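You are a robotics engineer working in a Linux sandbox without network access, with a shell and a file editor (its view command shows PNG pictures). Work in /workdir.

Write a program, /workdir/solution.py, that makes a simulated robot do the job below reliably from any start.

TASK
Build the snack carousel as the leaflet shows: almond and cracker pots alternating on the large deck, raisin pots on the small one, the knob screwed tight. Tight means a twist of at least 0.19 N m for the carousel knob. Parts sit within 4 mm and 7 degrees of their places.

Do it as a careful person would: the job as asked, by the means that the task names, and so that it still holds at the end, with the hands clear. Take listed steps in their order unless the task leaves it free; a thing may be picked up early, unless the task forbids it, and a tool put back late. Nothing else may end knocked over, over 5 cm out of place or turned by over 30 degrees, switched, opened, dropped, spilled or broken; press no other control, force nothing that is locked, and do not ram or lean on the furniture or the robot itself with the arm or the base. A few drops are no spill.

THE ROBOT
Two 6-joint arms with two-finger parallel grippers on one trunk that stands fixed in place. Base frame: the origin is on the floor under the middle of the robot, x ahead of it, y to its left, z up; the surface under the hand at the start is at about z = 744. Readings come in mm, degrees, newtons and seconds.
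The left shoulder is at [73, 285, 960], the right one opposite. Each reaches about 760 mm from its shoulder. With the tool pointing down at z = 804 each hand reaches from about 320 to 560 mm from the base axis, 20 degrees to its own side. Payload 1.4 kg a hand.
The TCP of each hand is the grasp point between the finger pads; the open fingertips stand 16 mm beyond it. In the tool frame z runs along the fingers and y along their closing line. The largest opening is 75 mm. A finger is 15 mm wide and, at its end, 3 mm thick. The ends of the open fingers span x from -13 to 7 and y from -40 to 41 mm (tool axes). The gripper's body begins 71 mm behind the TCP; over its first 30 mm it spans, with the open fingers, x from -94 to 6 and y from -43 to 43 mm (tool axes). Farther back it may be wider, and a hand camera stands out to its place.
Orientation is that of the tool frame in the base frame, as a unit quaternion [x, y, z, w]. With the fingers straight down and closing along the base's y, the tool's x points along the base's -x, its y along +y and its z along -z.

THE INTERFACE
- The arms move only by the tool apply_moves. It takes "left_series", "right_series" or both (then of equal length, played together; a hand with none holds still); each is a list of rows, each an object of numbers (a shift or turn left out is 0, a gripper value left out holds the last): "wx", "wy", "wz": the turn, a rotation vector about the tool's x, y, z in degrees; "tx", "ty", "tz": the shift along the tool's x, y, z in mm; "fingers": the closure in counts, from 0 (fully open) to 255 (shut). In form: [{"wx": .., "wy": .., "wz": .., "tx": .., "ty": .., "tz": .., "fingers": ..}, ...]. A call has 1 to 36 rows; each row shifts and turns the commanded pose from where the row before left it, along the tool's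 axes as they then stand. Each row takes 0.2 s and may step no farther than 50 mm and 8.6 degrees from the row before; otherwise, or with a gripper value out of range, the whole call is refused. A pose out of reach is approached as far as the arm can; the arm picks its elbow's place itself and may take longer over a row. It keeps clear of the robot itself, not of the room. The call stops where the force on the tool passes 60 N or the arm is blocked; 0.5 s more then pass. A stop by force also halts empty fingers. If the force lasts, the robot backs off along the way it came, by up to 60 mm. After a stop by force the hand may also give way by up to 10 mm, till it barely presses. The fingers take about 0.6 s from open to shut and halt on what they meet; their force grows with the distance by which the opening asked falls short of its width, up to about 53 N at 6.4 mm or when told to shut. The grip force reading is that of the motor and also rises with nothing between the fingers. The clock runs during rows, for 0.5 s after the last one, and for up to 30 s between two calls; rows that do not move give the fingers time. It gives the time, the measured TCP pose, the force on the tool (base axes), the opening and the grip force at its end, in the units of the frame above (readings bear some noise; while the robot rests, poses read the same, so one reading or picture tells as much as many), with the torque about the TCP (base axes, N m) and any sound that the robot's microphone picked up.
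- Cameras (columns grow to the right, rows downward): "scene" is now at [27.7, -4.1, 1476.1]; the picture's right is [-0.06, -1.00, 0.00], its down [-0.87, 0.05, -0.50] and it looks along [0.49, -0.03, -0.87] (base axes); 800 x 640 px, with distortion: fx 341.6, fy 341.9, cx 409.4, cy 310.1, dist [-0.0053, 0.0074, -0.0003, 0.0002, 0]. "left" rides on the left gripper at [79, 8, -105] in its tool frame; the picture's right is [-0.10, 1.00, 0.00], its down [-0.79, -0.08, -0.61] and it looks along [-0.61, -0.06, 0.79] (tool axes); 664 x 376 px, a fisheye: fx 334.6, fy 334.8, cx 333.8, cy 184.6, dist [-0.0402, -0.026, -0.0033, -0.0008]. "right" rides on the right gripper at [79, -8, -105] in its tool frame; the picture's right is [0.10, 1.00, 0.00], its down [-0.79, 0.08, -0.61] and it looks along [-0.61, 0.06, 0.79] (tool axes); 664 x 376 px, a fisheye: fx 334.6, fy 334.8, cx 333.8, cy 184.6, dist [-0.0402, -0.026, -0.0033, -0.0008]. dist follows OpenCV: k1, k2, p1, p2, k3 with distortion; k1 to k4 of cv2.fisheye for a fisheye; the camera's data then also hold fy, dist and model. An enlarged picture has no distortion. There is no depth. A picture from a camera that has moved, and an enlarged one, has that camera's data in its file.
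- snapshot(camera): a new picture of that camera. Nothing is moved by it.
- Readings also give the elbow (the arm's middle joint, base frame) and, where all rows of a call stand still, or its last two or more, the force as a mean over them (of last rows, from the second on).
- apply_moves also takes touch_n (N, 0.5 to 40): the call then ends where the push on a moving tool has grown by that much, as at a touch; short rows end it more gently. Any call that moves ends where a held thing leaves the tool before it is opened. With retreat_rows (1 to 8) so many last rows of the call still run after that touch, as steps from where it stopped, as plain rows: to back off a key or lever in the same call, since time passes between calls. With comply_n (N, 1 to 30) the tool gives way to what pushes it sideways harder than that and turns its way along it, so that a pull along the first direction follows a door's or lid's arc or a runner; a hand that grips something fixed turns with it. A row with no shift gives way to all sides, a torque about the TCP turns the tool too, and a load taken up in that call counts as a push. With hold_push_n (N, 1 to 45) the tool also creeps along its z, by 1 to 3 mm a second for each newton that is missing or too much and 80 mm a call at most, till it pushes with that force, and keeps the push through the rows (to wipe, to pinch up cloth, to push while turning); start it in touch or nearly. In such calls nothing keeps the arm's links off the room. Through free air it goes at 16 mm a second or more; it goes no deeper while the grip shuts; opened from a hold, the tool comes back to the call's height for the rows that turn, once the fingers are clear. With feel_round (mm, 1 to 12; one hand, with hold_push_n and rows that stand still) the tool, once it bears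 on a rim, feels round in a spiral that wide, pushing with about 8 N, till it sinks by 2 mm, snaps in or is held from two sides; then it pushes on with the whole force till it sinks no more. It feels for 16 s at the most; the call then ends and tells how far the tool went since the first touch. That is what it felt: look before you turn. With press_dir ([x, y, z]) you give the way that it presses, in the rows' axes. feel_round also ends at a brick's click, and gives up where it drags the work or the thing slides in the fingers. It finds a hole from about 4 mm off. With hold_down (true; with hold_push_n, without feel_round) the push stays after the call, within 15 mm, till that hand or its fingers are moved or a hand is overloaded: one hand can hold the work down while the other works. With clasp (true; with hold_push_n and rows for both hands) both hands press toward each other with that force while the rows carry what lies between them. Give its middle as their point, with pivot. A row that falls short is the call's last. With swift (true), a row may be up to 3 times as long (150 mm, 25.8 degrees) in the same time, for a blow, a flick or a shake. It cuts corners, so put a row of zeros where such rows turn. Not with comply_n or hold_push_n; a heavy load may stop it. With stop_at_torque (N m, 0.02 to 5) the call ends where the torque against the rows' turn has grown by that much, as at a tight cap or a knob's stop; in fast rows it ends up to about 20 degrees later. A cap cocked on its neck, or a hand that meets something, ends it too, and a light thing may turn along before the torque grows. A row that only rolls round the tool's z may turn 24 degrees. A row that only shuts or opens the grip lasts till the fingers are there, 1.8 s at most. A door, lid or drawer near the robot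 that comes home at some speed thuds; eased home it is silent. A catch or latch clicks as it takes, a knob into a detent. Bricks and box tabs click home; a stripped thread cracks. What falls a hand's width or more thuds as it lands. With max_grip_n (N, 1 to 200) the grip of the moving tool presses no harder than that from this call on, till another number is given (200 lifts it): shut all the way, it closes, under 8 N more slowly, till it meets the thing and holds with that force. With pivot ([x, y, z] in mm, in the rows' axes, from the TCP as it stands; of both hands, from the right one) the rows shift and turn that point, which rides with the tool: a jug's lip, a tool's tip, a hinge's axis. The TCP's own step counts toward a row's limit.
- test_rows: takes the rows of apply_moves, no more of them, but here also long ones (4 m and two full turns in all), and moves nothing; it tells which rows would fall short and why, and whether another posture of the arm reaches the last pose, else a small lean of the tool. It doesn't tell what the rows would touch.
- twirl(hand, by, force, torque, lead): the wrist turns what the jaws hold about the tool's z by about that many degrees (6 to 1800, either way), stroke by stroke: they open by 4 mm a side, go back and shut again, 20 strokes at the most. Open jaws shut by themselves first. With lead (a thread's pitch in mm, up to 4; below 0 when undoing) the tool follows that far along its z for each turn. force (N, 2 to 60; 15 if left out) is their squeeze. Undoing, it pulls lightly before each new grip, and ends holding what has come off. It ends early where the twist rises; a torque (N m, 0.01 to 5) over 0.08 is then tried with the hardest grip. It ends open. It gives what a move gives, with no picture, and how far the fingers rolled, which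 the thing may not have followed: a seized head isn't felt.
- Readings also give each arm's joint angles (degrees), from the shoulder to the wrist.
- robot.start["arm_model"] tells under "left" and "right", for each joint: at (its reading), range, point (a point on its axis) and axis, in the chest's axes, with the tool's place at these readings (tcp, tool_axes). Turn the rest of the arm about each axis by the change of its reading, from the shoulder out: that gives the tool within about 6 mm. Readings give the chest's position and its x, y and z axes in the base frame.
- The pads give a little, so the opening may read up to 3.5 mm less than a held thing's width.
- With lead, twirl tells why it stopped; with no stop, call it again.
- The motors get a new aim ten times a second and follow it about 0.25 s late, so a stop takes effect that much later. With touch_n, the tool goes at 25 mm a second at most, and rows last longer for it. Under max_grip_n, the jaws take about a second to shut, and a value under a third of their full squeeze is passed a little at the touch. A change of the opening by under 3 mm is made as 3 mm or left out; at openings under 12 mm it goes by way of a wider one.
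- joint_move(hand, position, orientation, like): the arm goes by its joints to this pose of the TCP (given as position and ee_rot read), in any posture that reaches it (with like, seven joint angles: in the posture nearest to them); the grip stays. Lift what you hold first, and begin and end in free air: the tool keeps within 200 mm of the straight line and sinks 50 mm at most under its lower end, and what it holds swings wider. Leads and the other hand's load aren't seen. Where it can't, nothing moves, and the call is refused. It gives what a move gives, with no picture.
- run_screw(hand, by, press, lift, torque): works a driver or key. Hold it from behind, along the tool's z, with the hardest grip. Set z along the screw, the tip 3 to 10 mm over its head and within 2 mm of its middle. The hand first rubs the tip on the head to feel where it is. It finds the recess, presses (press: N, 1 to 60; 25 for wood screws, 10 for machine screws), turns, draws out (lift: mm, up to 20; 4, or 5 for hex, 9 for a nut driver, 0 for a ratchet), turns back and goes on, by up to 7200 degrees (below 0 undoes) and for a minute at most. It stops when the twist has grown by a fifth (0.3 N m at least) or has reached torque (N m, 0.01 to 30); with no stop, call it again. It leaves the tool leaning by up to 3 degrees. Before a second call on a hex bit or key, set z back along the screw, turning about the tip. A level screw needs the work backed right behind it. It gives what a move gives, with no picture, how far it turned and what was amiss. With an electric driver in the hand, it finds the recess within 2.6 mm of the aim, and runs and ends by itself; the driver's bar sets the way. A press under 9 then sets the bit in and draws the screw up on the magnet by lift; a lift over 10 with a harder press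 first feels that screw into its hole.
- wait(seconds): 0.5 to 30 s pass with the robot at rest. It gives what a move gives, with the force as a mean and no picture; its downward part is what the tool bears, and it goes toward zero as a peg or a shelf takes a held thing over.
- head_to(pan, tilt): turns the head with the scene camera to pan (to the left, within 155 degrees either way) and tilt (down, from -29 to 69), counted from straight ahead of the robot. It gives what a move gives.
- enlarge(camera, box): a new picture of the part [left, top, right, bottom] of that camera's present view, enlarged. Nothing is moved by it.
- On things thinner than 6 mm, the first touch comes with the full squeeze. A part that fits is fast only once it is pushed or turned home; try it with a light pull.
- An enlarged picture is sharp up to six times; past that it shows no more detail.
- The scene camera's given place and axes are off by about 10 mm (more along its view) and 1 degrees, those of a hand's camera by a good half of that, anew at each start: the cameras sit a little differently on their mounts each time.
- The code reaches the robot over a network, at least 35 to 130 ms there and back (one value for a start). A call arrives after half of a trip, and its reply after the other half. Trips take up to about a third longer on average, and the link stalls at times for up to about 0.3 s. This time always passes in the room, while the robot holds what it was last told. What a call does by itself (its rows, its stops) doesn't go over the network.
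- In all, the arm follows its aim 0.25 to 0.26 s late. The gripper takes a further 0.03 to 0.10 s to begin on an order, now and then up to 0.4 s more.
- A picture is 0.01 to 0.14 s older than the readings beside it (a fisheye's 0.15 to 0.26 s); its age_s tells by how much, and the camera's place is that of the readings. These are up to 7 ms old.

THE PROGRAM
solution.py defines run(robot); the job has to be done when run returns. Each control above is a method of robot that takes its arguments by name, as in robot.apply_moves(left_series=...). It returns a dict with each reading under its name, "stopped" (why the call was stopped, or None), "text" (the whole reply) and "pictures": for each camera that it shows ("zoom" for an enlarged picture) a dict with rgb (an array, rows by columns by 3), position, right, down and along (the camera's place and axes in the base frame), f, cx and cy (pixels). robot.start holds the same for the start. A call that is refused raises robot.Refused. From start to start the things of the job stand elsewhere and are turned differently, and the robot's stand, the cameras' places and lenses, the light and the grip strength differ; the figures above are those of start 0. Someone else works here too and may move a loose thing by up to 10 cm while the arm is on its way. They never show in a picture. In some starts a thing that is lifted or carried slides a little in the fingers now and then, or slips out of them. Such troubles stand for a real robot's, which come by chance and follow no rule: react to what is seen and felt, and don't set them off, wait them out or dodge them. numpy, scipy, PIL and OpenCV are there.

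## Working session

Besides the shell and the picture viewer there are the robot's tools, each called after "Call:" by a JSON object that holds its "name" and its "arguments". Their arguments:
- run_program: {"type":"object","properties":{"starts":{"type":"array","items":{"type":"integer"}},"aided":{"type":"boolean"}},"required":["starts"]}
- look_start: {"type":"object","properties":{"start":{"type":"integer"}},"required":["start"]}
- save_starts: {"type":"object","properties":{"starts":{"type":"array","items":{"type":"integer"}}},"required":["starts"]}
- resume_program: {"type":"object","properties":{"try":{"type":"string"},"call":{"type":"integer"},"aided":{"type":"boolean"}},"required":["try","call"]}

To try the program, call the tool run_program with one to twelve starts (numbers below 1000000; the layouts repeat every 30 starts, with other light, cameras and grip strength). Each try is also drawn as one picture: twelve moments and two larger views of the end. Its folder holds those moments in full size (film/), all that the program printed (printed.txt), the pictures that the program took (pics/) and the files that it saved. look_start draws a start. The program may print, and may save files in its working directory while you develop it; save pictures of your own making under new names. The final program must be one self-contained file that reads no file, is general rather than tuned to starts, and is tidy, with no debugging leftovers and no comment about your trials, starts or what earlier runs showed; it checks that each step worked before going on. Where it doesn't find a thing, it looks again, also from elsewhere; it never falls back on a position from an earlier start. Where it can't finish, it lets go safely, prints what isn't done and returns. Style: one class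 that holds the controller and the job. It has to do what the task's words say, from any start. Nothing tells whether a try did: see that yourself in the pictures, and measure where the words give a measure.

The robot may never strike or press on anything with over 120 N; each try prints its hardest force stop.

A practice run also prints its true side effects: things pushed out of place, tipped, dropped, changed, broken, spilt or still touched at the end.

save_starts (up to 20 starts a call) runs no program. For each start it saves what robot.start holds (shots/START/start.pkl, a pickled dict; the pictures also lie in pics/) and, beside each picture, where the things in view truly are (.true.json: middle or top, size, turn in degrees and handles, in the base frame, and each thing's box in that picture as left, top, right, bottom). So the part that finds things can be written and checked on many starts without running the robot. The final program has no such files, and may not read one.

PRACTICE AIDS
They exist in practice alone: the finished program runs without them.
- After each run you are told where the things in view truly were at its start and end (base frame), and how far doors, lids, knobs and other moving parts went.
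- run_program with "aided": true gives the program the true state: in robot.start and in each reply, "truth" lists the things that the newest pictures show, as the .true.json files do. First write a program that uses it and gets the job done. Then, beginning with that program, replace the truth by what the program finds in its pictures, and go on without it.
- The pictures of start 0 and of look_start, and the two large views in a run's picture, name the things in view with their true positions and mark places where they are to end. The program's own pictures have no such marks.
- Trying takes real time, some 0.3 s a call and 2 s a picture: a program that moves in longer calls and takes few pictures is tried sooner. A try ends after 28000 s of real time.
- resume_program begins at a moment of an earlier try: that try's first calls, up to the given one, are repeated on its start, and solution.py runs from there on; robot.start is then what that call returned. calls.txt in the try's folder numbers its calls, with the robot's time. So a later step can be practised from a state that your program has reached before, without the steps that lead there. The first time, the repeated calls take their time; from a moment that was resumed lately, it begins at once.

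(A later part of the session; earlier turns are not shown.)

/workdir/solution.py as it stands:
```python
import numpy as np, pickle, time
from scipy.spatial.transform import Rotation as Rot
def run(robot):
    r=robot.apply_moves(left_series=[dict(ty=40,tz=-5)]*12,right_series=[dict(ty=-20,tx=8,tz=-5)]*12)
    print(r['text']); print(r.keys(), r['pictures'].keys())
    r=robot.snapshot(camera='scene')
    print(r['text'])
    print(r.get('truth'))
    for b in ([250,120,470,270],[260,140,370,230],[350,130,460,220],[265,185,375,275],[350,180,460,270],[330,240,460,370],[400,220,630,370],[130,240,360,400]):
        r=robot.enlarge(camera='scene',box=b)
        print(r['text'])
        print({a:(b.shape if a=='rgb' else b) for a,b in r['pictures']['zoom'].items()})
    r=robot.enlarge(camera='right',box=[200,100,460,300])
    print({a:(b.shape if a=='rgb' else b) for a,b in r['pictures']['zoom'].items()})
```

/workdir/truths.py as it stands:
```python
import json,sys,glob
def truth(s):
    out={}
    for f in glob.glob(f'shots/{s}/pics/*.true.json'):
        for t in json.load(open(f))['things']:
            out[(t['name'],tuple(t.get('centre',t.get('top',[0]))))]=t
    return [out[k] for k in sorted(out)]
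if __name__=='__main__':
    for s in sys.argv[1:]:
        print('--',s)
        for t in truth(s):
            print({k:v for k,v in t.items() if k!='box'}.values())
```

View /workdir/runs/002_start0/film.png

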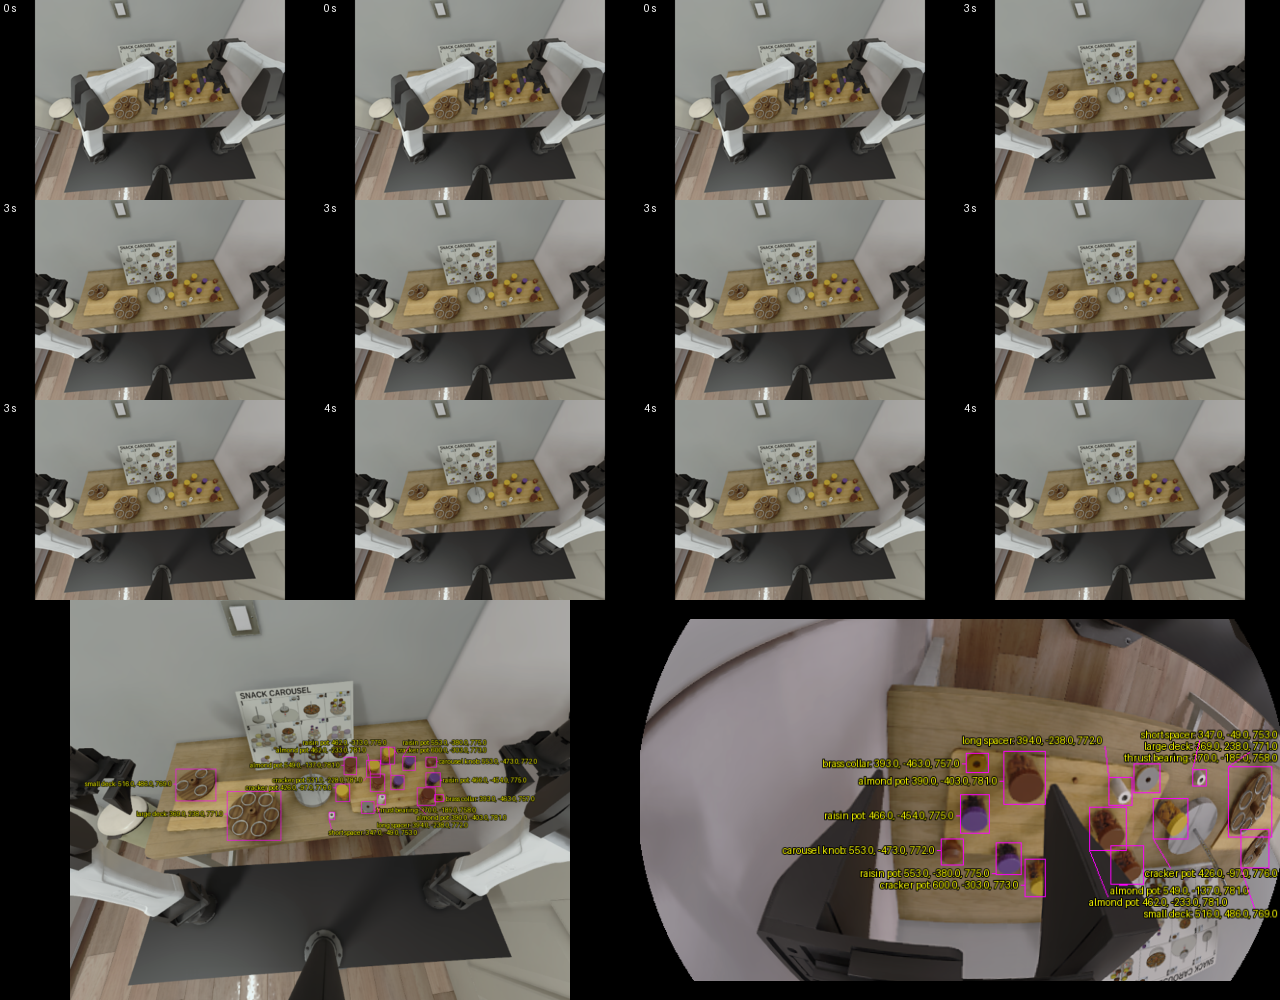

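```bash
cd /workdir; cat > mont.py <<'E'
import sys
from PIL import Image, ImageDraw
# mont.py cols width files...
cols=int(sys.argv[1]); w=int(sys.argv[2]); fs=sys.argv[3:]
ims=[Image.open(f).convert('RGB') for f in fs]
ims=[i.resize((w,int(i.height*w/i.width)),Image.LANCZOS) for i in ims]
rows=[ims[i:i+cols] for i in range(0,len(ims),cols)]
H=sum(max(i.height for i in r) for r in rows)
W=Image.new('RGB',(w*cols,H)); y=0;k=0
d=ImageDraw.Draw(W)
for r in rows:
    for j,i in enumerate(r):
        W.paste(i,(j*w,y)); d.text((j*w+3,y+3),fs[k].replace('runs/','').replace('pics/','')[-30:],fill=(255,0,255)); k+=1
    y+=max(i.height for i in r)
W.save('m.png')
E
python3 mont.py 2 800 runs/002_start0/pics/00[4-7]_zoom.png; cp m.png m2.png;  python3 mont.py 2 800 runs/002_start0/pics/00[289]_*.png runs/002_start0/pics/010_zoom.png
```

```text
(no output)
```

View /workdir/m2.png

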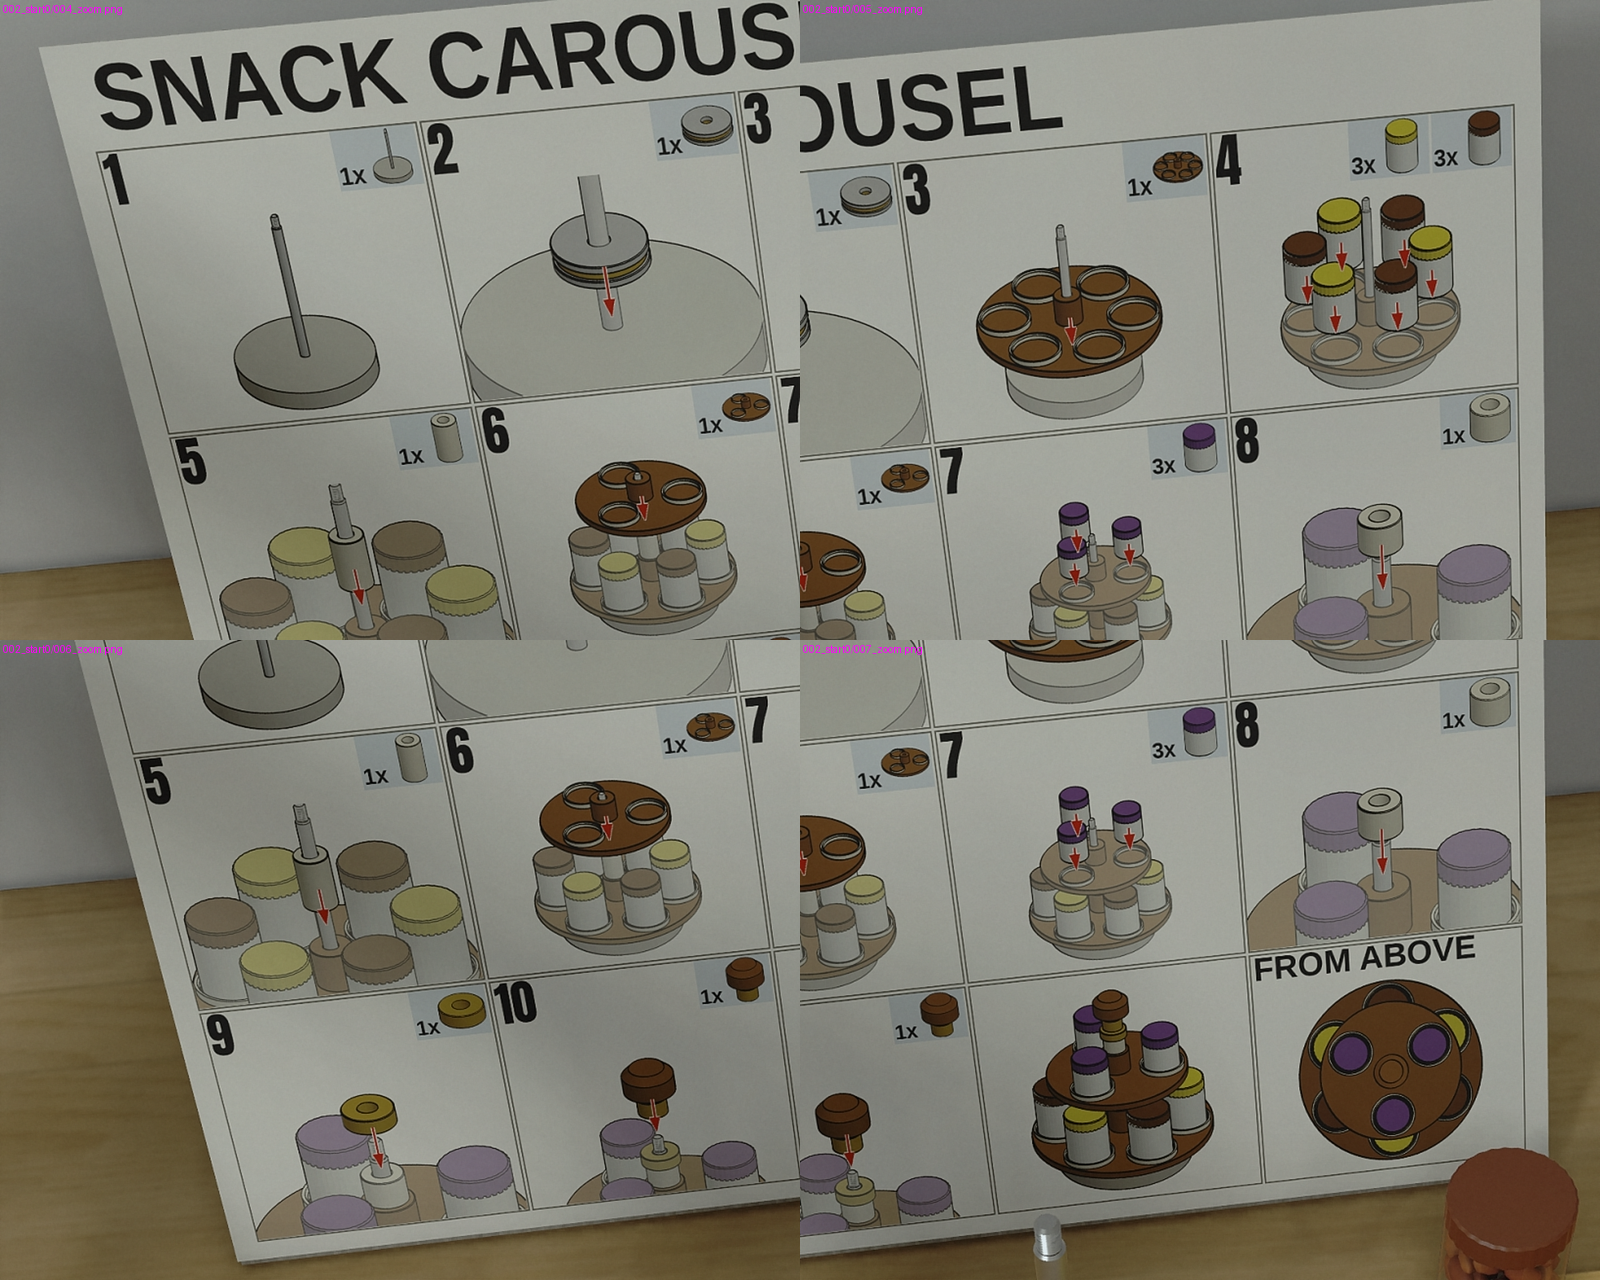

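View /workdir/m.png

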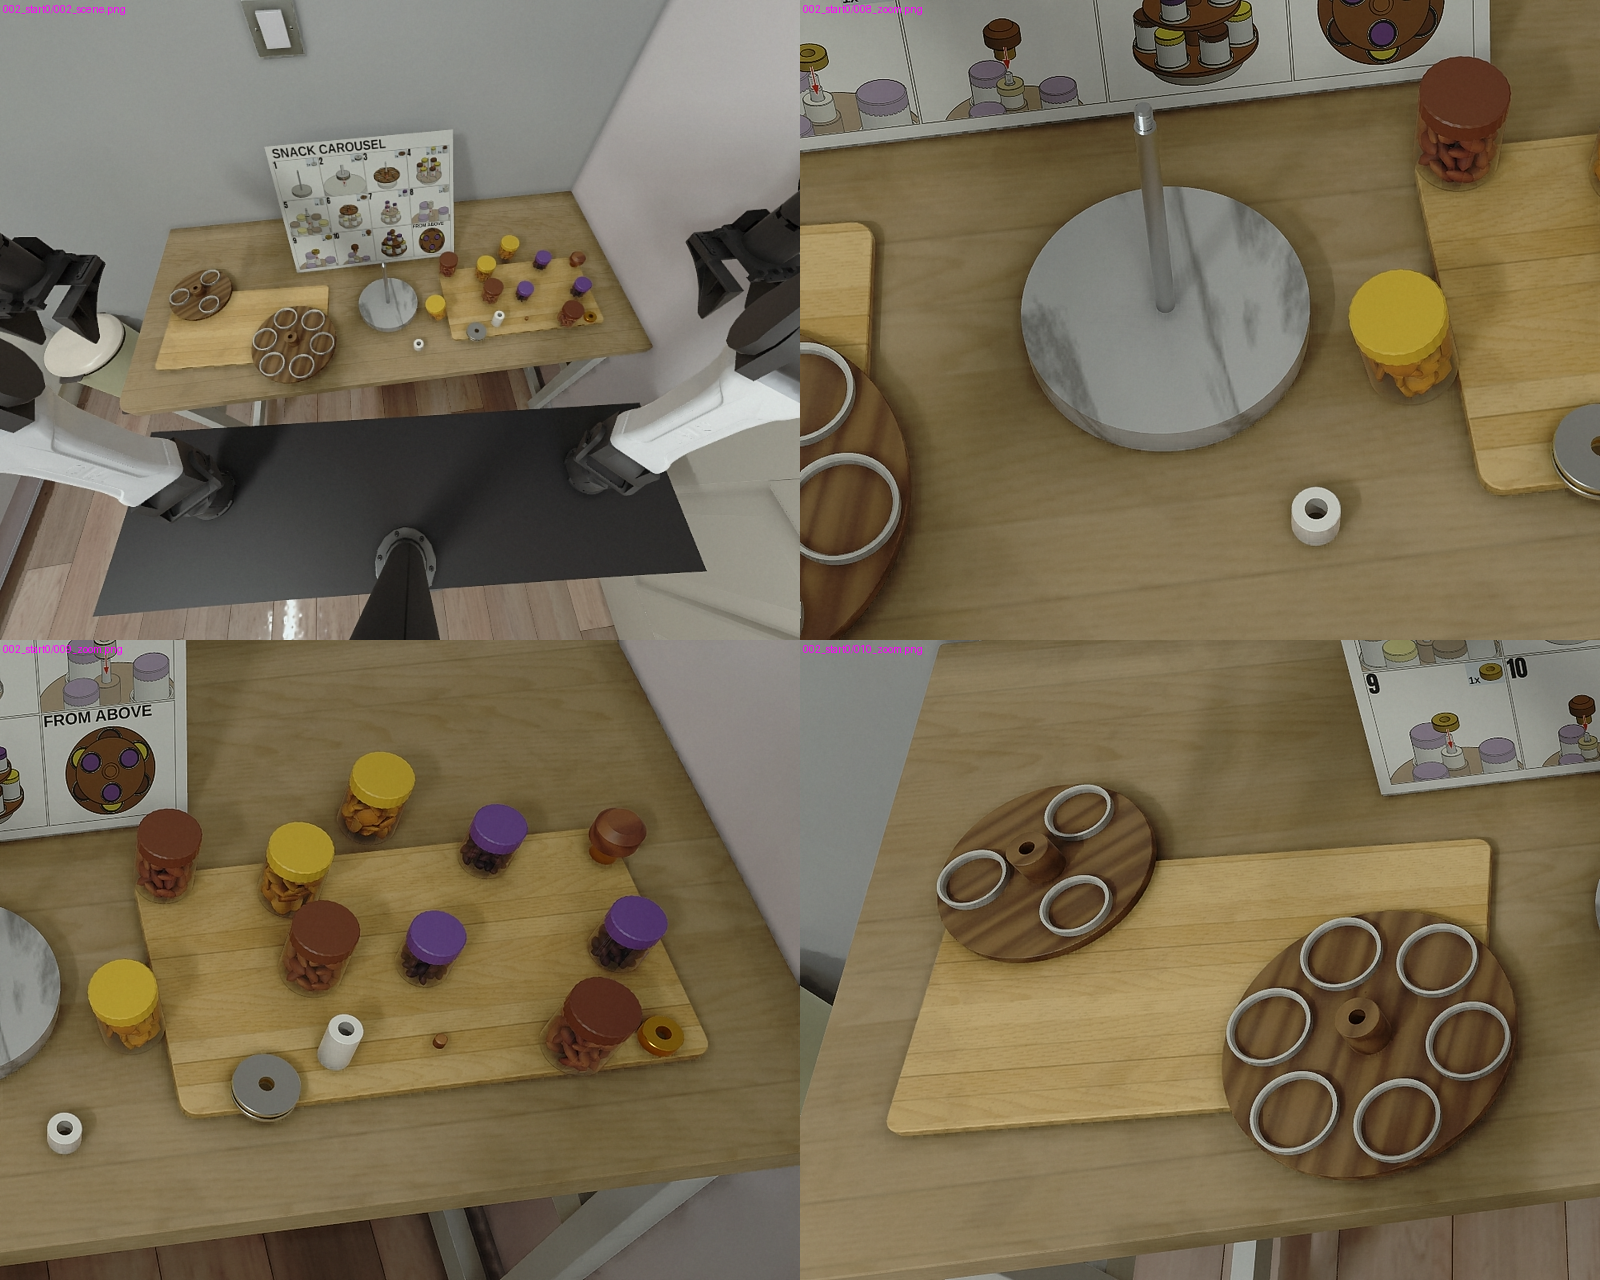

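```bash
cd /workdir; cat > stats.py <<'E'
from truths import truth
import numpy as np, collections, pickle
R=collections.defaultdict(list)
for s in range(32):
    T=truth(s)
    d=pickle.load(open(f'shots/{s}/start.pkl','rb'))
    odd=[(t['name'],t['tilt'],[int(x) for x in t['centre']]) for t in T if t['tilt']>2]
    sc=[t['size'][0] for t in T if t['name']=='large deck']
    print(s,len(T),sc,d['left_position'],d['right_position'],d['head pan, tilt'],odd)
    for t in T: R[t['name']].append(t['centre']+t['size'])
for k,v in R.items():
    v=np.array(v); print(k,len(v),v.min(0),v.max(0))
E
python3 stats.py
```

```text
0 16 [192.0] [273.5, 2.5, 969.3] [352.3, -287.8, 968.0] [-3.2, 60.3] [('cracker pot', 12, [426, -97, 776])]
1 16 [203.0] [272.3, 20.0, 966.5] [346.8, -315.8, 965.6] [-3.0, 58.4] [('almond pot', 16, [583, -126, 776]), ('long spacer', 90, [335, -225, 752])]
2 16 [195.0] [273.1, -9.7, 955.1] [362.8, -353.1, 953.8] [1.6, 59.2] [('almond pot', 17, [619, -445, 764]), ('almond pot', 14, [627, -257, 763]), ('brass collar', 23, [613, -501, 739]), ('cracker pot', 90, [572, -133, 753])]
3 16 [191.0] [271.9, 24.7, 957.0] [337.7, -279.4, 956.9] [-0.6, 55.8] [('almond pot', 17, [636, -104, 766]), ('raisin pot', 90, [679, -410, 751])]
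4 16 [201.0] [273.0, 15.7, 960.2] [308.3, -247.5, 1014.3] [-4.7, 59.1] [('raisin pot', 17, [456, -535, 762]), ('thrust bearing', 19, [358, -182, 748])]
5 16 [207.0] [273.4, -7.4, 961.8] [339.6, -288.1, 961.0] [-2.0, 61.6] [('almond pot', 19, [301, -251, 772]), ('brass collar', 32, [293, -408, 747]), ('carousel knob', 180, [340, -560, 756]), ('cracker pot', 16, [538, -366, 772]), ('long spacer', 90, [507, -114, 747])]
6 16 [192.0] [267.5, 51.7, 995.0] [306.1, -248.5, 1005.4] [2.4, 57.3] [('almond pot', 15, [613, -198, 781]), ('cracker pot', 18, [378, -212, 782]), ('cracker pot', 67, [499, -55, 779]), ('cracker pot', 13, [614, -272, 780]), ('short spacer', 90, [394, -75, 759])]
7 16 [195.0] [272.5, 3.5, 963.3] [339.2, -389.1, 963.5] [4.3, 58.6] [('almond pot', 17, [664, -453, 773])]
8 16 [194.0] [314.7, 107.7, 970.4] [310.2, -244.0, 970.1] [3.7, 57.7] [('almond pot', 90, [666, -16, 769]), ('cracker pot', 90, [668, -232, 768]), ('raisin pot', 17, [597, -443, 772]), ('thrust bearing', 18, [414, -60, 758])]
9 16 [214.0] [270.3, 20.2, 963.8] [305.2, -304.4, 998.5] [1.8, 59.6] [('long spacer', 90, [420, -91, 750])]
10 16 [194.0] [271.3, 36.9, 960.4] [202.5, -518.8, 959.0] [-5.8, 59.7] [('almond pot', 18, [667, -141, 769]), ('brass collar', 36, [484, -511, 747]), ('raisin pot', 90, [438, -457, 754])]
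11 16 [205.0] [269.6, 45.0, 1001.8] [309.9, -244.3, 970.1] [-5.6, 58.2] [('almond pot', 17, [573, -448, 781]), ('brass collar', 24, [346, -274, 755]), ('cracker pot', 90, [621, -322, 769]), ('raisin pot', 90, [595, -527, 765]), ('thrust bearing', 15, [389, -122, 757])]
12 16 [202.0] [273.0, -6.0, 966.7] [251.5, -302.8, 965.4] [-2.8, 58.8] [('brass collar', 24, [314, -375, 751]), ('cracker pot', 90, [582, -281, 765]), ('raisin pot', 90, [354, -588, 761]), ('thrust bearing', 17, [345, -146, 753])]
13 16 [208.0] [268.5, 42.6, 962.4] [339.5, -200.4, 962.5] [-0.5, 59.0] [('almond pot', 13, [577, -71, 773]), ('long spacer', 90, [630, -161, 749]), ('raisin pot', 90, [330, -217, 758]), ('raisin pot', 90, [442, -540, 758])]
14 16 [198.0] [270.9, 37.7, 974.3] [279.5, -182.6, 1005.1] [-2.6, 59.6] [('brass collar', 20, [341, -391, 758]), ('cracker pot', 16, [575, -197, 783]), ('raisin pot', 90, [398, -512, 769]), ('thrust bearing', 14, [370, -71, 760])]
15 16 [191.0] [274.0, -1.3, 966.5] [271.5, -323.3, 965.3] [0.8, 59.4] [('raisin pot', 18, [410, -595, 767])]
16 16 [204.0] [268.6, 49.6, 967.1] [306.4, -248.7, 1027.9] [3.7, 58.5] [('almond pot', 48, [595, -115, 778]), ('raisin pot', 18, [362, -472, 769])]
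17 16 [213.0] [271.3, 31.1, 973.4] [322.0, -299.6, 1018.5] [-0.1, 61.5] [('raisin pot', 90, [293, -340, 768])]
18 16 [196.0] [269.2, 41.8, 959.1] [319.8, -280.1, 958.1] [4.8, 60.9] [('cracker pot', 90, [344, -200, 757]), ('cracker pot', 15, [480, -93, 768]), ('raisin pot', 90, [363, -486, 753]), ('raisin pot', 90, [654, -440, 753])]
19 16 [216.0] [273.3, 1.6, 961.7] [181.0, -528.5, 960.2] [7.0, 56.4] []
20 16 [219.0] [270.0, 42.5, 960.7] [327.6, -216.7, 960.0] [4.4, 56.6] [('almond pot', 40, [668, -91, 775]), ('cracker pot', 11, [528, -20, 775]), ('cracker pot', 90, [700, -150, 760]), ('short spacer', 90, [435, -4, 747])]
21 16 [196.0] [272.9, 8.1, 972.7] [291.0, -267.5, 972.1] [-7.3, 59.4] [('almond pot', 12, [556, -206, 780]), ('cracker pot', 12, [543, -334, 780])]
22 16 [215.0] [265.2, 66.1, 962.6] [350.3, -257.1, 962.8] [1.0, 58.1] [('almond pot', 90, [653, -442, 762]), ('cracker pot', 20, [485, -53, 775])]
23 16 [199.0] [318.7, 102.0, 961.8] [357.4, -235.9, 961.6] [3.3, 59.5] [('carousel knob', 180, [527, -504, 757]), ('cracker pot', 90, [326, -218, 761]), ('cracker pot', 16, [604, -246, 772])]
24 16 [197.0] [273.1, 10.2, 974.3] [213.0, -515.6, 973.8] [3.4, 54.7] [('almond pot', 90, [524, -137, 772]), ('almond pot', 15, [631, -160, 783]), ('brass collar', 30, [444, -515, 760])]
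25 16 [193.0] [271.1, 37.5, 964.1] [329.2, -216.4, 963.2] [1.1, 57.6] [('almond pot', 19, [628, -92, 773]), ('cracker pot', 18, [639, -294, 773]), ('long spacer', 90, [399, -234, 750]), ('raisin pot', 90, [365, -429, 758])]
26 16 [206.0] [271.1, 18.1, 997.9] [197.9, -522.6, 967.2] [4.8, 52.9] [('almond pot', 12, [402, -399, 776]), ('raisin pot', 90, [554, -608, 762])]
27 16 [193.0] [270.5, -28.6, 957.9] [319.4, -403.3, 958.1] [-2.4, 48.0] [('almond pot', 17, [594, -620, 768]), ('almond pot', 18, [616, -223, 768]), ('cracker pot', 14, [626, -380, 767]), ('raisin pot', 90, [350, -518, 753]), ('raisin pot', 90, [401, -641, 753]), ('thrust bearing', 13, [426, -208, 745])]
28 16 [199.0] [270.8, 36.0, 967.5] [340.0, -321.5, 986.7] [5.4, 59.4] [('almond pot', 16, [543, -78, 777]), ('cracker pot', 12, [607, -268, 776]), ('cracker pot', 90, [609, -221, 766])]
29 16 [207.0] [268.1, -46.7, 971.2] [258.7, -298.1, 1025.7] [-5.8, 57.6] [('cracker pot', 18, [537, -221, 781]), ('short spacer', 28, [375, -208, 758])]
30 16 [192.0] [271.2, 34.6, 968.7] [315.7, -235.7, 968.2] [-0.4, 52.8] [('cracker pot', 13, [427, -100, 777]), ('cracker pot', 15, [586, -303, 777])]
31 16 [203.0] [273.0, 3.1, 966.7] [325.8, -300.0, 1019.4] [-3.6, 58.1] [('almond pot', 16, [583, -126, 776]), ('long spacer', 90, [329, -224, 752])]
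almond pot 96 [ 285. -620.  762.   45.   45.   57.] [668. -16. 788.  52.  52.  65.]
brass collar 32 [ 293. -566.  739.   27.   26.    9.] [ 618. -233.  761.   31.   30.   10.]
carousel knob 32 [ 340. -596.  752.   36.   36.   38.] [ 629. -291.  778.   41.   41.   43.]
cracker pot 96 [ 326. -424.  753.   45.   45.   57.] [700. -20. 788.  52.  52.  65.]
large deck 32 [350. 106. 757. 191. 191.  36.] [559. 336. 777. 219. 219.  41.]
long spacer 32 [ 329. -408.  747.   23.   22.   38.] [630. -36. 778.  26.  25.  43.]
raisin pot 96 [ 293. -641.  751.   38.   38.   44.] [698. -43. 781.  43.  43.  50.]
short spacer 32 [ 347. -455.  739.   23.   22.   17.] [569.  -4. 767.  26.  25.  19.]
small deck 32 [294. 344. 755. 148. 148.  32.] [618. 566. 775. 169. 169.  37.]
thrust bearing 32 [ 345. -286.  738.   45.   43.   11.] [507.  19. 764.  52.  49.  13.]
```

Call:
{"name": "look_start", "arguments": {"start": 9}}

```text
t: 0.0
left_position: [270.3, 20.2, 963.8]
left_ee_rot: [0.002, 1.0, 0.006, -0.004]
left_ft_force: [-0.5, -0.7, -0.2]
left_wrist_torque: [-0.03, 0.0, 0.0]
left_width: 75.0
left_grip_force: 0.1
left_joint angles: [47.8, 24.5, 0.0, 78.5, 77.8, 90.2, 47.6]
left_elbow: [147.0, 203.8, 1200.0]
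right_position: [305.2, -304.4, 998.5]
right_ee_rot: [-0.002, 1.0, 0.002, 0.001]
right_ft_force: [-0.1, -1.0, 0.7]
right_wrist_torque: [0.0, 0.03, 0.01]
right_width: 75.0
right_grip_force: 0.0
right_joint angles: [-1.0, 3.7, 0.0, 96.6, 79.6, 89.8, -1.2]
right_elbow: [96.9, -301.1, 1222.9]
chest position: [-0.1, -0.1, 960.2]
chest axes: [[1.0, 0.0, 0.0], [0.0, 1.0, 0.0], [0.0, 0.0, 1.0]]
head pan, tilt: [1.8, 59.6]
pictures: runs/004_start9/pics/000_scene.png, runs/004_start9/pics/000_right.png, runs/004_start9/pics/000_left.png
```

```bash
cd /workdir; python3 mont.py 3 600 shots/{10,12,19,20,26,27}/pics/000_scene.png
```

```text
(no output)
```

View /workdir/m.png

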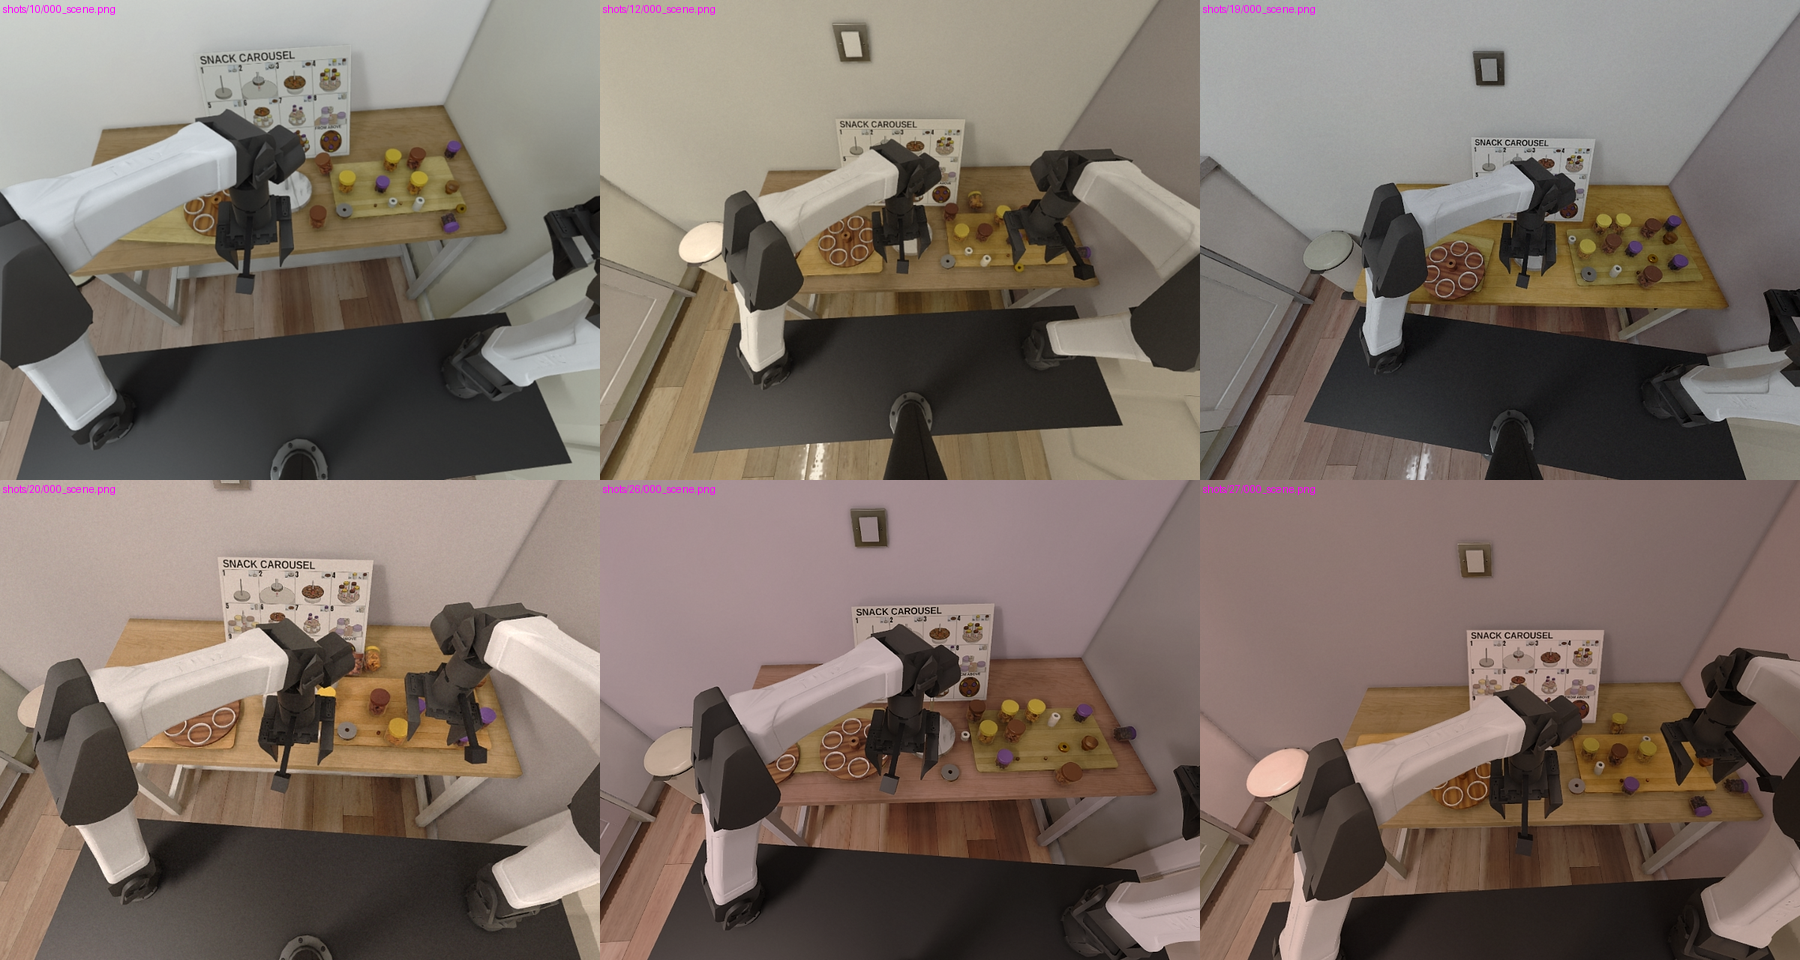

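```bash
cd /workdir; mkdir -p src; cat > src/a_kin.py <<'E'
import cv2
import numpy as np
from scipy import ndimage, optimize
from scipy.spatial.transform import Rotation

UP = np.array([0.0, 0.0, 1.0])

# ---------------------------------------------------------------- geometry


def unit(v):
    v = np.asarray(v, float)
    return v / np.maximum(np.linalg.norm(v, axis=-1, keepdims=True), 1e-12)


def norm(v):
    return np.linalg.norm(v, axis=-1)


def frame(rot=None, pos=None):
    """A 4x4 pose from a rotation matrix and a position."""
    pose = np.eye(4)
    if rot is not None:
        pose[:3, :3] = rot
    if pos is not None:
        pose[:3, 3] = pos
    return pose


def inverse(pose):
    return frame(pose[:3, :3].T, -pose[:3, :3].T @ pose[:3, 3])


def carry(pose, points):
    return np.asarray(points) @ pose[:3, :3].T + pose[:3, 3]


def spin(axis, degrees):
    return Rotation.from_rotvec(unit(axis) * np.radians(degrees)).as_matrix()


def turn_of(rot):
    """Rotation vector in degrees."""
    return np.degrees(Rotation.from_matrix(rot).as_rotvec())


def turn_about(point, rot):
    return frame(rot, point - rot @ point)


def shifted(pose, by):
    return frame(pose[:3, :3], pose[:3, 3] + by)


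def angle_between(a, b):
    return np.degrees(np.arccos(np.clip(np.sum(unit(a) * unit(b), -1), -1, 1)))


def aligning(a, b):
    """The shortest rotation that takes direction a to direction b."""
    axis = np.cross(unit(a), unit(b))
    if norm(axis) < 1e-9:
        return np.eye(3) if np.dot(a, b) > 0 else spin(across(a)[0], 180)
    return spin(axis, angle_between(a, b))


def across(axis):
    """Two unit vectors square to the axis and to each other."""
    first = unit(np.cross([0, 1.0, 0] if abs(axis[1]) < 0.9 else [0, 0, 1.0], axis))
    return first, np.cross(axis, first)


def blend(a, b, share):
    turn = Rotation.from_matrix(a[:3, :3].T @ b[:3, :3]).as_rotvec()
    return frame(a[:3, :3] @ Rotation.from_rotvec(turn * share).as_matrix(),
                 a[:3, 3] + share * (b[:3, 3] - a[:3, 3]))


def line_of_poses(a, b, step, step_degrees):
    count = max(norm(b[:3, 3] - a[:3, 3]) / step,
                norm(turn_of(a[:3, :3].T @ b[:3, :3])) / step_degrees)
    count = max(1, int(np.ceil(count - 1e-6)))
    return [blend(a, b, (i + 1) / count) for i in range(count)]


# -------------------------------------------------------------- kinematics


class Kinematics:
    """Closed-form kinematics of one arm. Joints: yaw, shoulder, elbow, wrist pitch, wrist yaw, roll."""

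    def __init__(self, side, model, chest):
        point, axis = np.array(model["point"]) + chest, np.array(model["axis"])
        at = model["at"]
        self.sign = 1.0 if side == "right" else -1.0
        self.limits = np.delete(np.array(model["range"]), 2, axis=0)
        self.base = np.append(point[0, :2], point[1, 2])
        self.shoulder = norm(point[1] - self.base)
        self.upper = norm(point[3] - point[1])
        self.fore = norm(point[4] - point[3])
        self.bend = np.radians(at[3] - angle_between(point[3] - point[1], point[4] - point[3]))
        wrist = point[5] + axis[5] * np.dot(point[6] - point[5], axis[5])
        self.link = norm(wrist - point[4])
        self.wrist_in_tool = np.array(model["tool_axes"]) @ (wrist - chest - model["tcp"])

    def solve(self, poses):
        """Joint angles, the room left to the nearest limit (degrees) and the joints' places, for many poses."""
        rot, z = poses[:, :3, :3], poses[:, :3, 2]
        wrist = poses[:, :3, 3] + rot @ self.wrist_in_tool
        yaw = np.arctan2(wrist[:, 1] - self.base[1], wrist[:, 0] - self.base[0])
        out = np.stack([np.cos(yaw), np.sin(yaw), 0 * yaw], 1)
        side = np.cross(UP, out)
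        sideways = np.sum(z * side, 1)
        link = unit(z - sideways[:, None] * side)
        pitch = np.arctan2(np.sum(link * out, 1), link[:, 2]) % (2 * np.pi)
        knuckle = wrist - self.link * link
        shoulder = self.base + self.shoulder * out
        ahead, high = np.sum((knuckle - shoulder) * out, 1), knuckle[:, 2] - self.base[2]
        cosine = (ahead ** 2 + high ** 2 - self.upper ** 2 - self.fore ** 2) / (2 * self.upper * self.fore)
        fold = np.arccos(np.clip(cosine, -1, 1))
        lift = np.arctan2(ahead, high) - np.arctan2(self.fore * np.sin(fold), self.upper + self.fore * np.cos(fold))
        rest_x = np.cross(side, link)
        roll = np.arctan2(np.sum(np.cross(rest_x, rot[:, :, 0]) * z, 1), np.sum(rest_x * rot[:, :, 0], 1))
        joints = np.degrees(np.stack([
            self.sign * yaw, lift, fold + self.bend, pitch - lift - fold - self.bend,
            np.pi / 2 - self.sign * np.arcsin(np.clip(sideways, -1, 1)), self.sign * roll], 1))
        room = np.minimum(joints - self.limits[:, 0], self.limits[:, 1] - joints).min(1)
        room = np.minimum(room, np.degrees(fold) - 12 - 300 * np.maximum(cosine - 1, 0))
        elbow = shoulder + self.upper * (np.sin(lift)[:, None] * out + np.cos(lift)[:, None] * UP)
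        return joints, room, np.stack([shoulder, elbow, knuckle, wrist], 1)

    def pose(self, joints):
        yaw, lift, fold, pitch, swing, roll = np.radians(joints)
        out = np.array([np.cos(yaw), self.sign * np.sin(yaw), 0])
        side = np.cross(UP, out)

        def ray(angle):
            return np.sin(angle) * out + np.cos(angle) * UP

        link = ray(lift + fold + pitch)
        wrist = (self.base + self.shoulder * out + self.upper * ray(lift)
                 + self.fore * ray(lift + fold - self.bend) + self.link * link)
        z = np.sin(swing) * link + self.sign * np.cos(swing) * side
        x = spin(z, self.sign * np.degrees(roll)) @ np.cross(side, link)
        rot = np.stack([x, np.cross(z, x), z], 1)
        return frame(rot, wrist - rot @ self.wrist_in_tool)


E
cat > t.py <<'E'
exec(open('src/a_kin.py').read())
import pickle
np.set_printoptions(precision=2,suppress=True,linewidth=170)
for s in (0,9,19):
  d=pickle.load(open(f'shots/{s}/start.pkl','rb'))
  for h in('left','right'):
    K=Kinematics(h,d['arm_model'][h],np.array(d['chest position']))
    T=frame(Rotation.from_quat(d[h+'_ee_rot']).as_matrix(),d[h+'_position'])
    q,room,_=K.solve(T[None]); print(q,d[h+'_joint angles'],room,np.abs(K.pose(q[0])-T).max(),K.wrist_in_tool,np.array([K.link,K.upper,K.fore,K.shoulder,K.bend]))
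    p=d['pictures'][h]; C=frame(np.stack([p['right'],p['down'],p['along']],1),p['position']); X=inverse(T)@C; print('   ',X[:3,3],turn_of(X[:3,:3]),p['f'],p['fy'],p['cx'],p['cy'],p['dist'],p['rgb'].shape)
  p=d['pictures']['scene'];print({k:v for k,v in p.items() if k!='rgb'})
E
python3 t.py
```

```text
[[49.18 27.13 73.22 79.33 90.18 49.06]] [49.2, 27.2, 0.0, 73.2, 79.3, 90.1, 49.1] [8.67] 1.1368683772161603e-13 [ -44.06    0.03 -166.27] [ 74.01 264.02 252.2   20.07   0.24]
    [  78.38    6.43 -105.39] [-28.4  -31.42  91.86] 334.6 334.8 333.8 184.6 [-0.04 -0.03 -0.   -0.  ] (376, 664, 3)
[[ 1.93 14.45 91.03 74.84 89.64  1.93]] [1.9, 14.3, 0.0, 91.2, 74.8, 89.7, 2.0] [13.16] 1.1368683772161603e-13 [ -44.03    0.04 -166.27] [ 74.03 263.99 252.26  20.01   0.24]
    [  80.33   -7.67 -104.07] [-30.57 -27.94  81.22] 334.6 334.8 333.8 184.6 [-0.04 -0.03 -0.   -0.  ] (376, 664, 3)
{'position': array([  27.7,   -4.1, 1476.1]), 'right': array([-0.06, -1.  ,  0.  ]), 'down': array([-0.87,  0.05, -0.5 ]), 'along': array([ 0.49, -0.03, -0.87]), 'f': 341.6, 'cx': 409.4, 'cy': 310.1, 'fy': 341.9, 'dist': array([-0.01,  0.01, -0.  ,  0.  ,  0.  ]), 'model': 'radial', 'age_s': 0.032}
[[47.79 24.5  78.53 77.78 90.12 47.56]] [47.8, 24.5, 0.0, 78.5, 77.8, 90.2, 47.6] [10.22] 1.1368683772161603e-13 [ -44.01   -0.09 -166.24] [ 74.07 264.05 252.27  19.96   0.24]
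    [  78.47    6.26 -105.41] [-28.56 -31.36  91.61] 334.6 334.8 333.8 184.6 [-0.04 -0.03 -0.   -0.  ] (376, 664, 3)
[[-0.96  3.72 96.57 79.6  89.77 -1.19]] [-1.0, 3.7, 0.0, 96.6, 79.6, 89.8, -1.2] [8.4] 1.1368683772161603e-13 [ -44.     -0.07 -166.31] [ 73.99 264.05 252.21  20.     0.24]
    [  79.92   -7.76 -104.09] [-30.6  -27.67  81.01] 334.6 334.8 333.8 184.6 [-0.04 -0.03 -0.   -0.  ] (376, 664, 3)
{'position': array([  28.7,    2.4, 1477. ]), 'right': array([ 0.03, -1.  ,  0.  ]), 'down': array([-0.86, -0.03, -0.51]), 'along': array([ 0.51,  0.02, -0.86]), 'f': 348.6, 'cx': 409.4, 'cy': 310.1, 'fy': 348.9, 'dist': array([-0.01,  0.01, -0.  ,  0.  ,  0.  ]), 'model': 'radial', 'age_s': 0.023}
[[49.32 27.24 74.8  77.65 90.19 49.21]] [49.3, 27.3, 0.0, 74.7, 77.7, 90.1, 49.1] [10.35] 1.1368683772161603e-13 [ -43.97    0.07 -166.25] [ 74.06 264.02 252.2   20.     0.24]
    [  78.38    6.33 -105.59] [-28.3  -31.25  91.83] 334.6 334.8 333.8 184.6 [-0.04 -0.03 -0.   -0.  ] (376, 664, 3)
[[-53.92   1.98 107.11  70.42  90.5  -53.58]] [-53.9, 1.9, 0.0, 107.2, 70.4, 90.6, -53.6] [17.58] 2.842170943040401e-14 [ -43.95   -0.03 -166.28] [ 73.95 264.05 252.24  19.96   0.24]
    [  80.07   -7.93 -104.16] [-30.42 -27.69  81.12] 334.6 334.8 333.8 184.6 [-0.04 -0.03 -0.   -0.  ] (376, 664, 3)
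{'position': array([  32.4,    9.7, 1481.4]), 'right': array([ 0.12, -0.99,  0.  ]), 'down': array([-0.83, -0.1 , -0.55]), 'along': array([ 0.55,  0.07, -0.83]), 'f': 320.0, 'cx': 409.4, 'cy': 310.1, 'fy': 320.3, 'dist': array([-0.01,  0.01, -0.  ,  0.  ,  0.  ]), 'model': 'radial', 'age_s': 0.044}
```

```bash
cd /workdir; cat > src/x_common.py <<'E'
import pickle, time
np.set_printoptions(precision=2,suppress=True,linewidth=170)
class Rec:
    def __init__(s,robot):
        s.r=robot; s.start=robot.start; s.Refused=robot.Refused; s.log=[('start',{},s.strip(robot.start))]
    def strip(s,r):
        o=dict(r); o['pictures']={c:{k:v for k,v in p.items() if k!='rgb'} for c,p in r.get('pictures',{}).items()}; return o
    def __getattr__(s,n):
        def f(**k):
            r=getattr(s.r,n)(**k); s.log.append((n,k,s.strip(r))); return r
        return f
    def save(s): pickle.dump(s.log,open('log.pkl','wb'))
def rowsof(T,poses):
    rows=[]
    for P in poses:
        D=inverse(T)@P; w=turn_of(D[:3,:3]); rows.append(dict(zip(('wx','wy','wz','tx','ty','tz'),map(float,[*w,*D[:3,3]])))); T=P
    return rows
class XA:
    def __init__(s,robot,h):
        s.r=robot;s.h=h;s.K=Kinematics(h,robot.start['arm_model'][h],np.array(robot.start['chest position'])); s.take(robot.start); s.cmd=s.T.copy()
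    def take(s,r):
        s.last=r; s.T=frame(Rotation.from_quat(r[s.h+'_ee_rot']).as_matrix(),r[s.h+'_position']); s.F=np.array(r[s.h+'_ft_force']); s.M=np.array(r[s.h+'_wrist_torque']); s.w=r[s.h+'_width']
    def play(s,poses,fingers=None,**k):
        for i in range(0,len(poses),36):
            rows=rowsof(s.cmd,poses[i:i+36])
            if fingers is not None:
                for r in rows: r['fingers']=fingers
            s.take(s.r.apply_moves(**{s.h+'_series':rows},**k)); s.cmd=poses[i:i+36][-1]
    def go(s,T,step=25,deg=7,**k): s.play(line_of_poses(s.cmd,T,step,deg),**k)
    def show(s,tag):
        print(tag,'t',s.last['t'],'err',s.T[:3,3]-s.cmd[:3,3],turn_of(s.T[:3,:3]@s.cmd[:3,:3].T),'dq',(s.K.solve(s.T[None])[0]-s.K.solve(s.cmd[None])[0])[0],'F',s.F,s.M,s.last['stopped'])
def down(p,yaw=0,tilt=0):
    return frame(spin(UP,yaw)@spin([0,1,0],180-tilt),p)
E
cat > src/x1.py <<'E'
def run(robot):
    robot=Rec(robot); a=XA(robot,'right')
    for i in range(2): a.go(a.cmd); a.show('zero')
    a.go(down([400,-250,900])); a.show('go')
    for i in range(3): a.go(a.cmd); a.show('zero')
    for ax in range(3):
        for d in (1,1,1,1,-1,-1,-1,-1,-1,-1):
            a.go(shifted(a.cmd,np.eye(3)[ax]*d)); a.show('xyz'[ax]+'%+d'%d)
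    a.go(down([300,-350,950])); a.show('go')
    a.take(robot.wait(seconds=1)); a.show('wait')
    a.go(down([600,-300,880],0,35)); a.show('go')
    a.take(robot.wait(seconds=1)); a.show('wait')
    for f in (50,100,200,255,0):
        a.go(a.cmd,fingers=f); print(f,a.w,a.last['right_grip_force'],a.last['t'])
    robot.save()
E
cat src/a_kin.py src/x_common.py src/x1.py > solution.py
```

```text
(no output)
```

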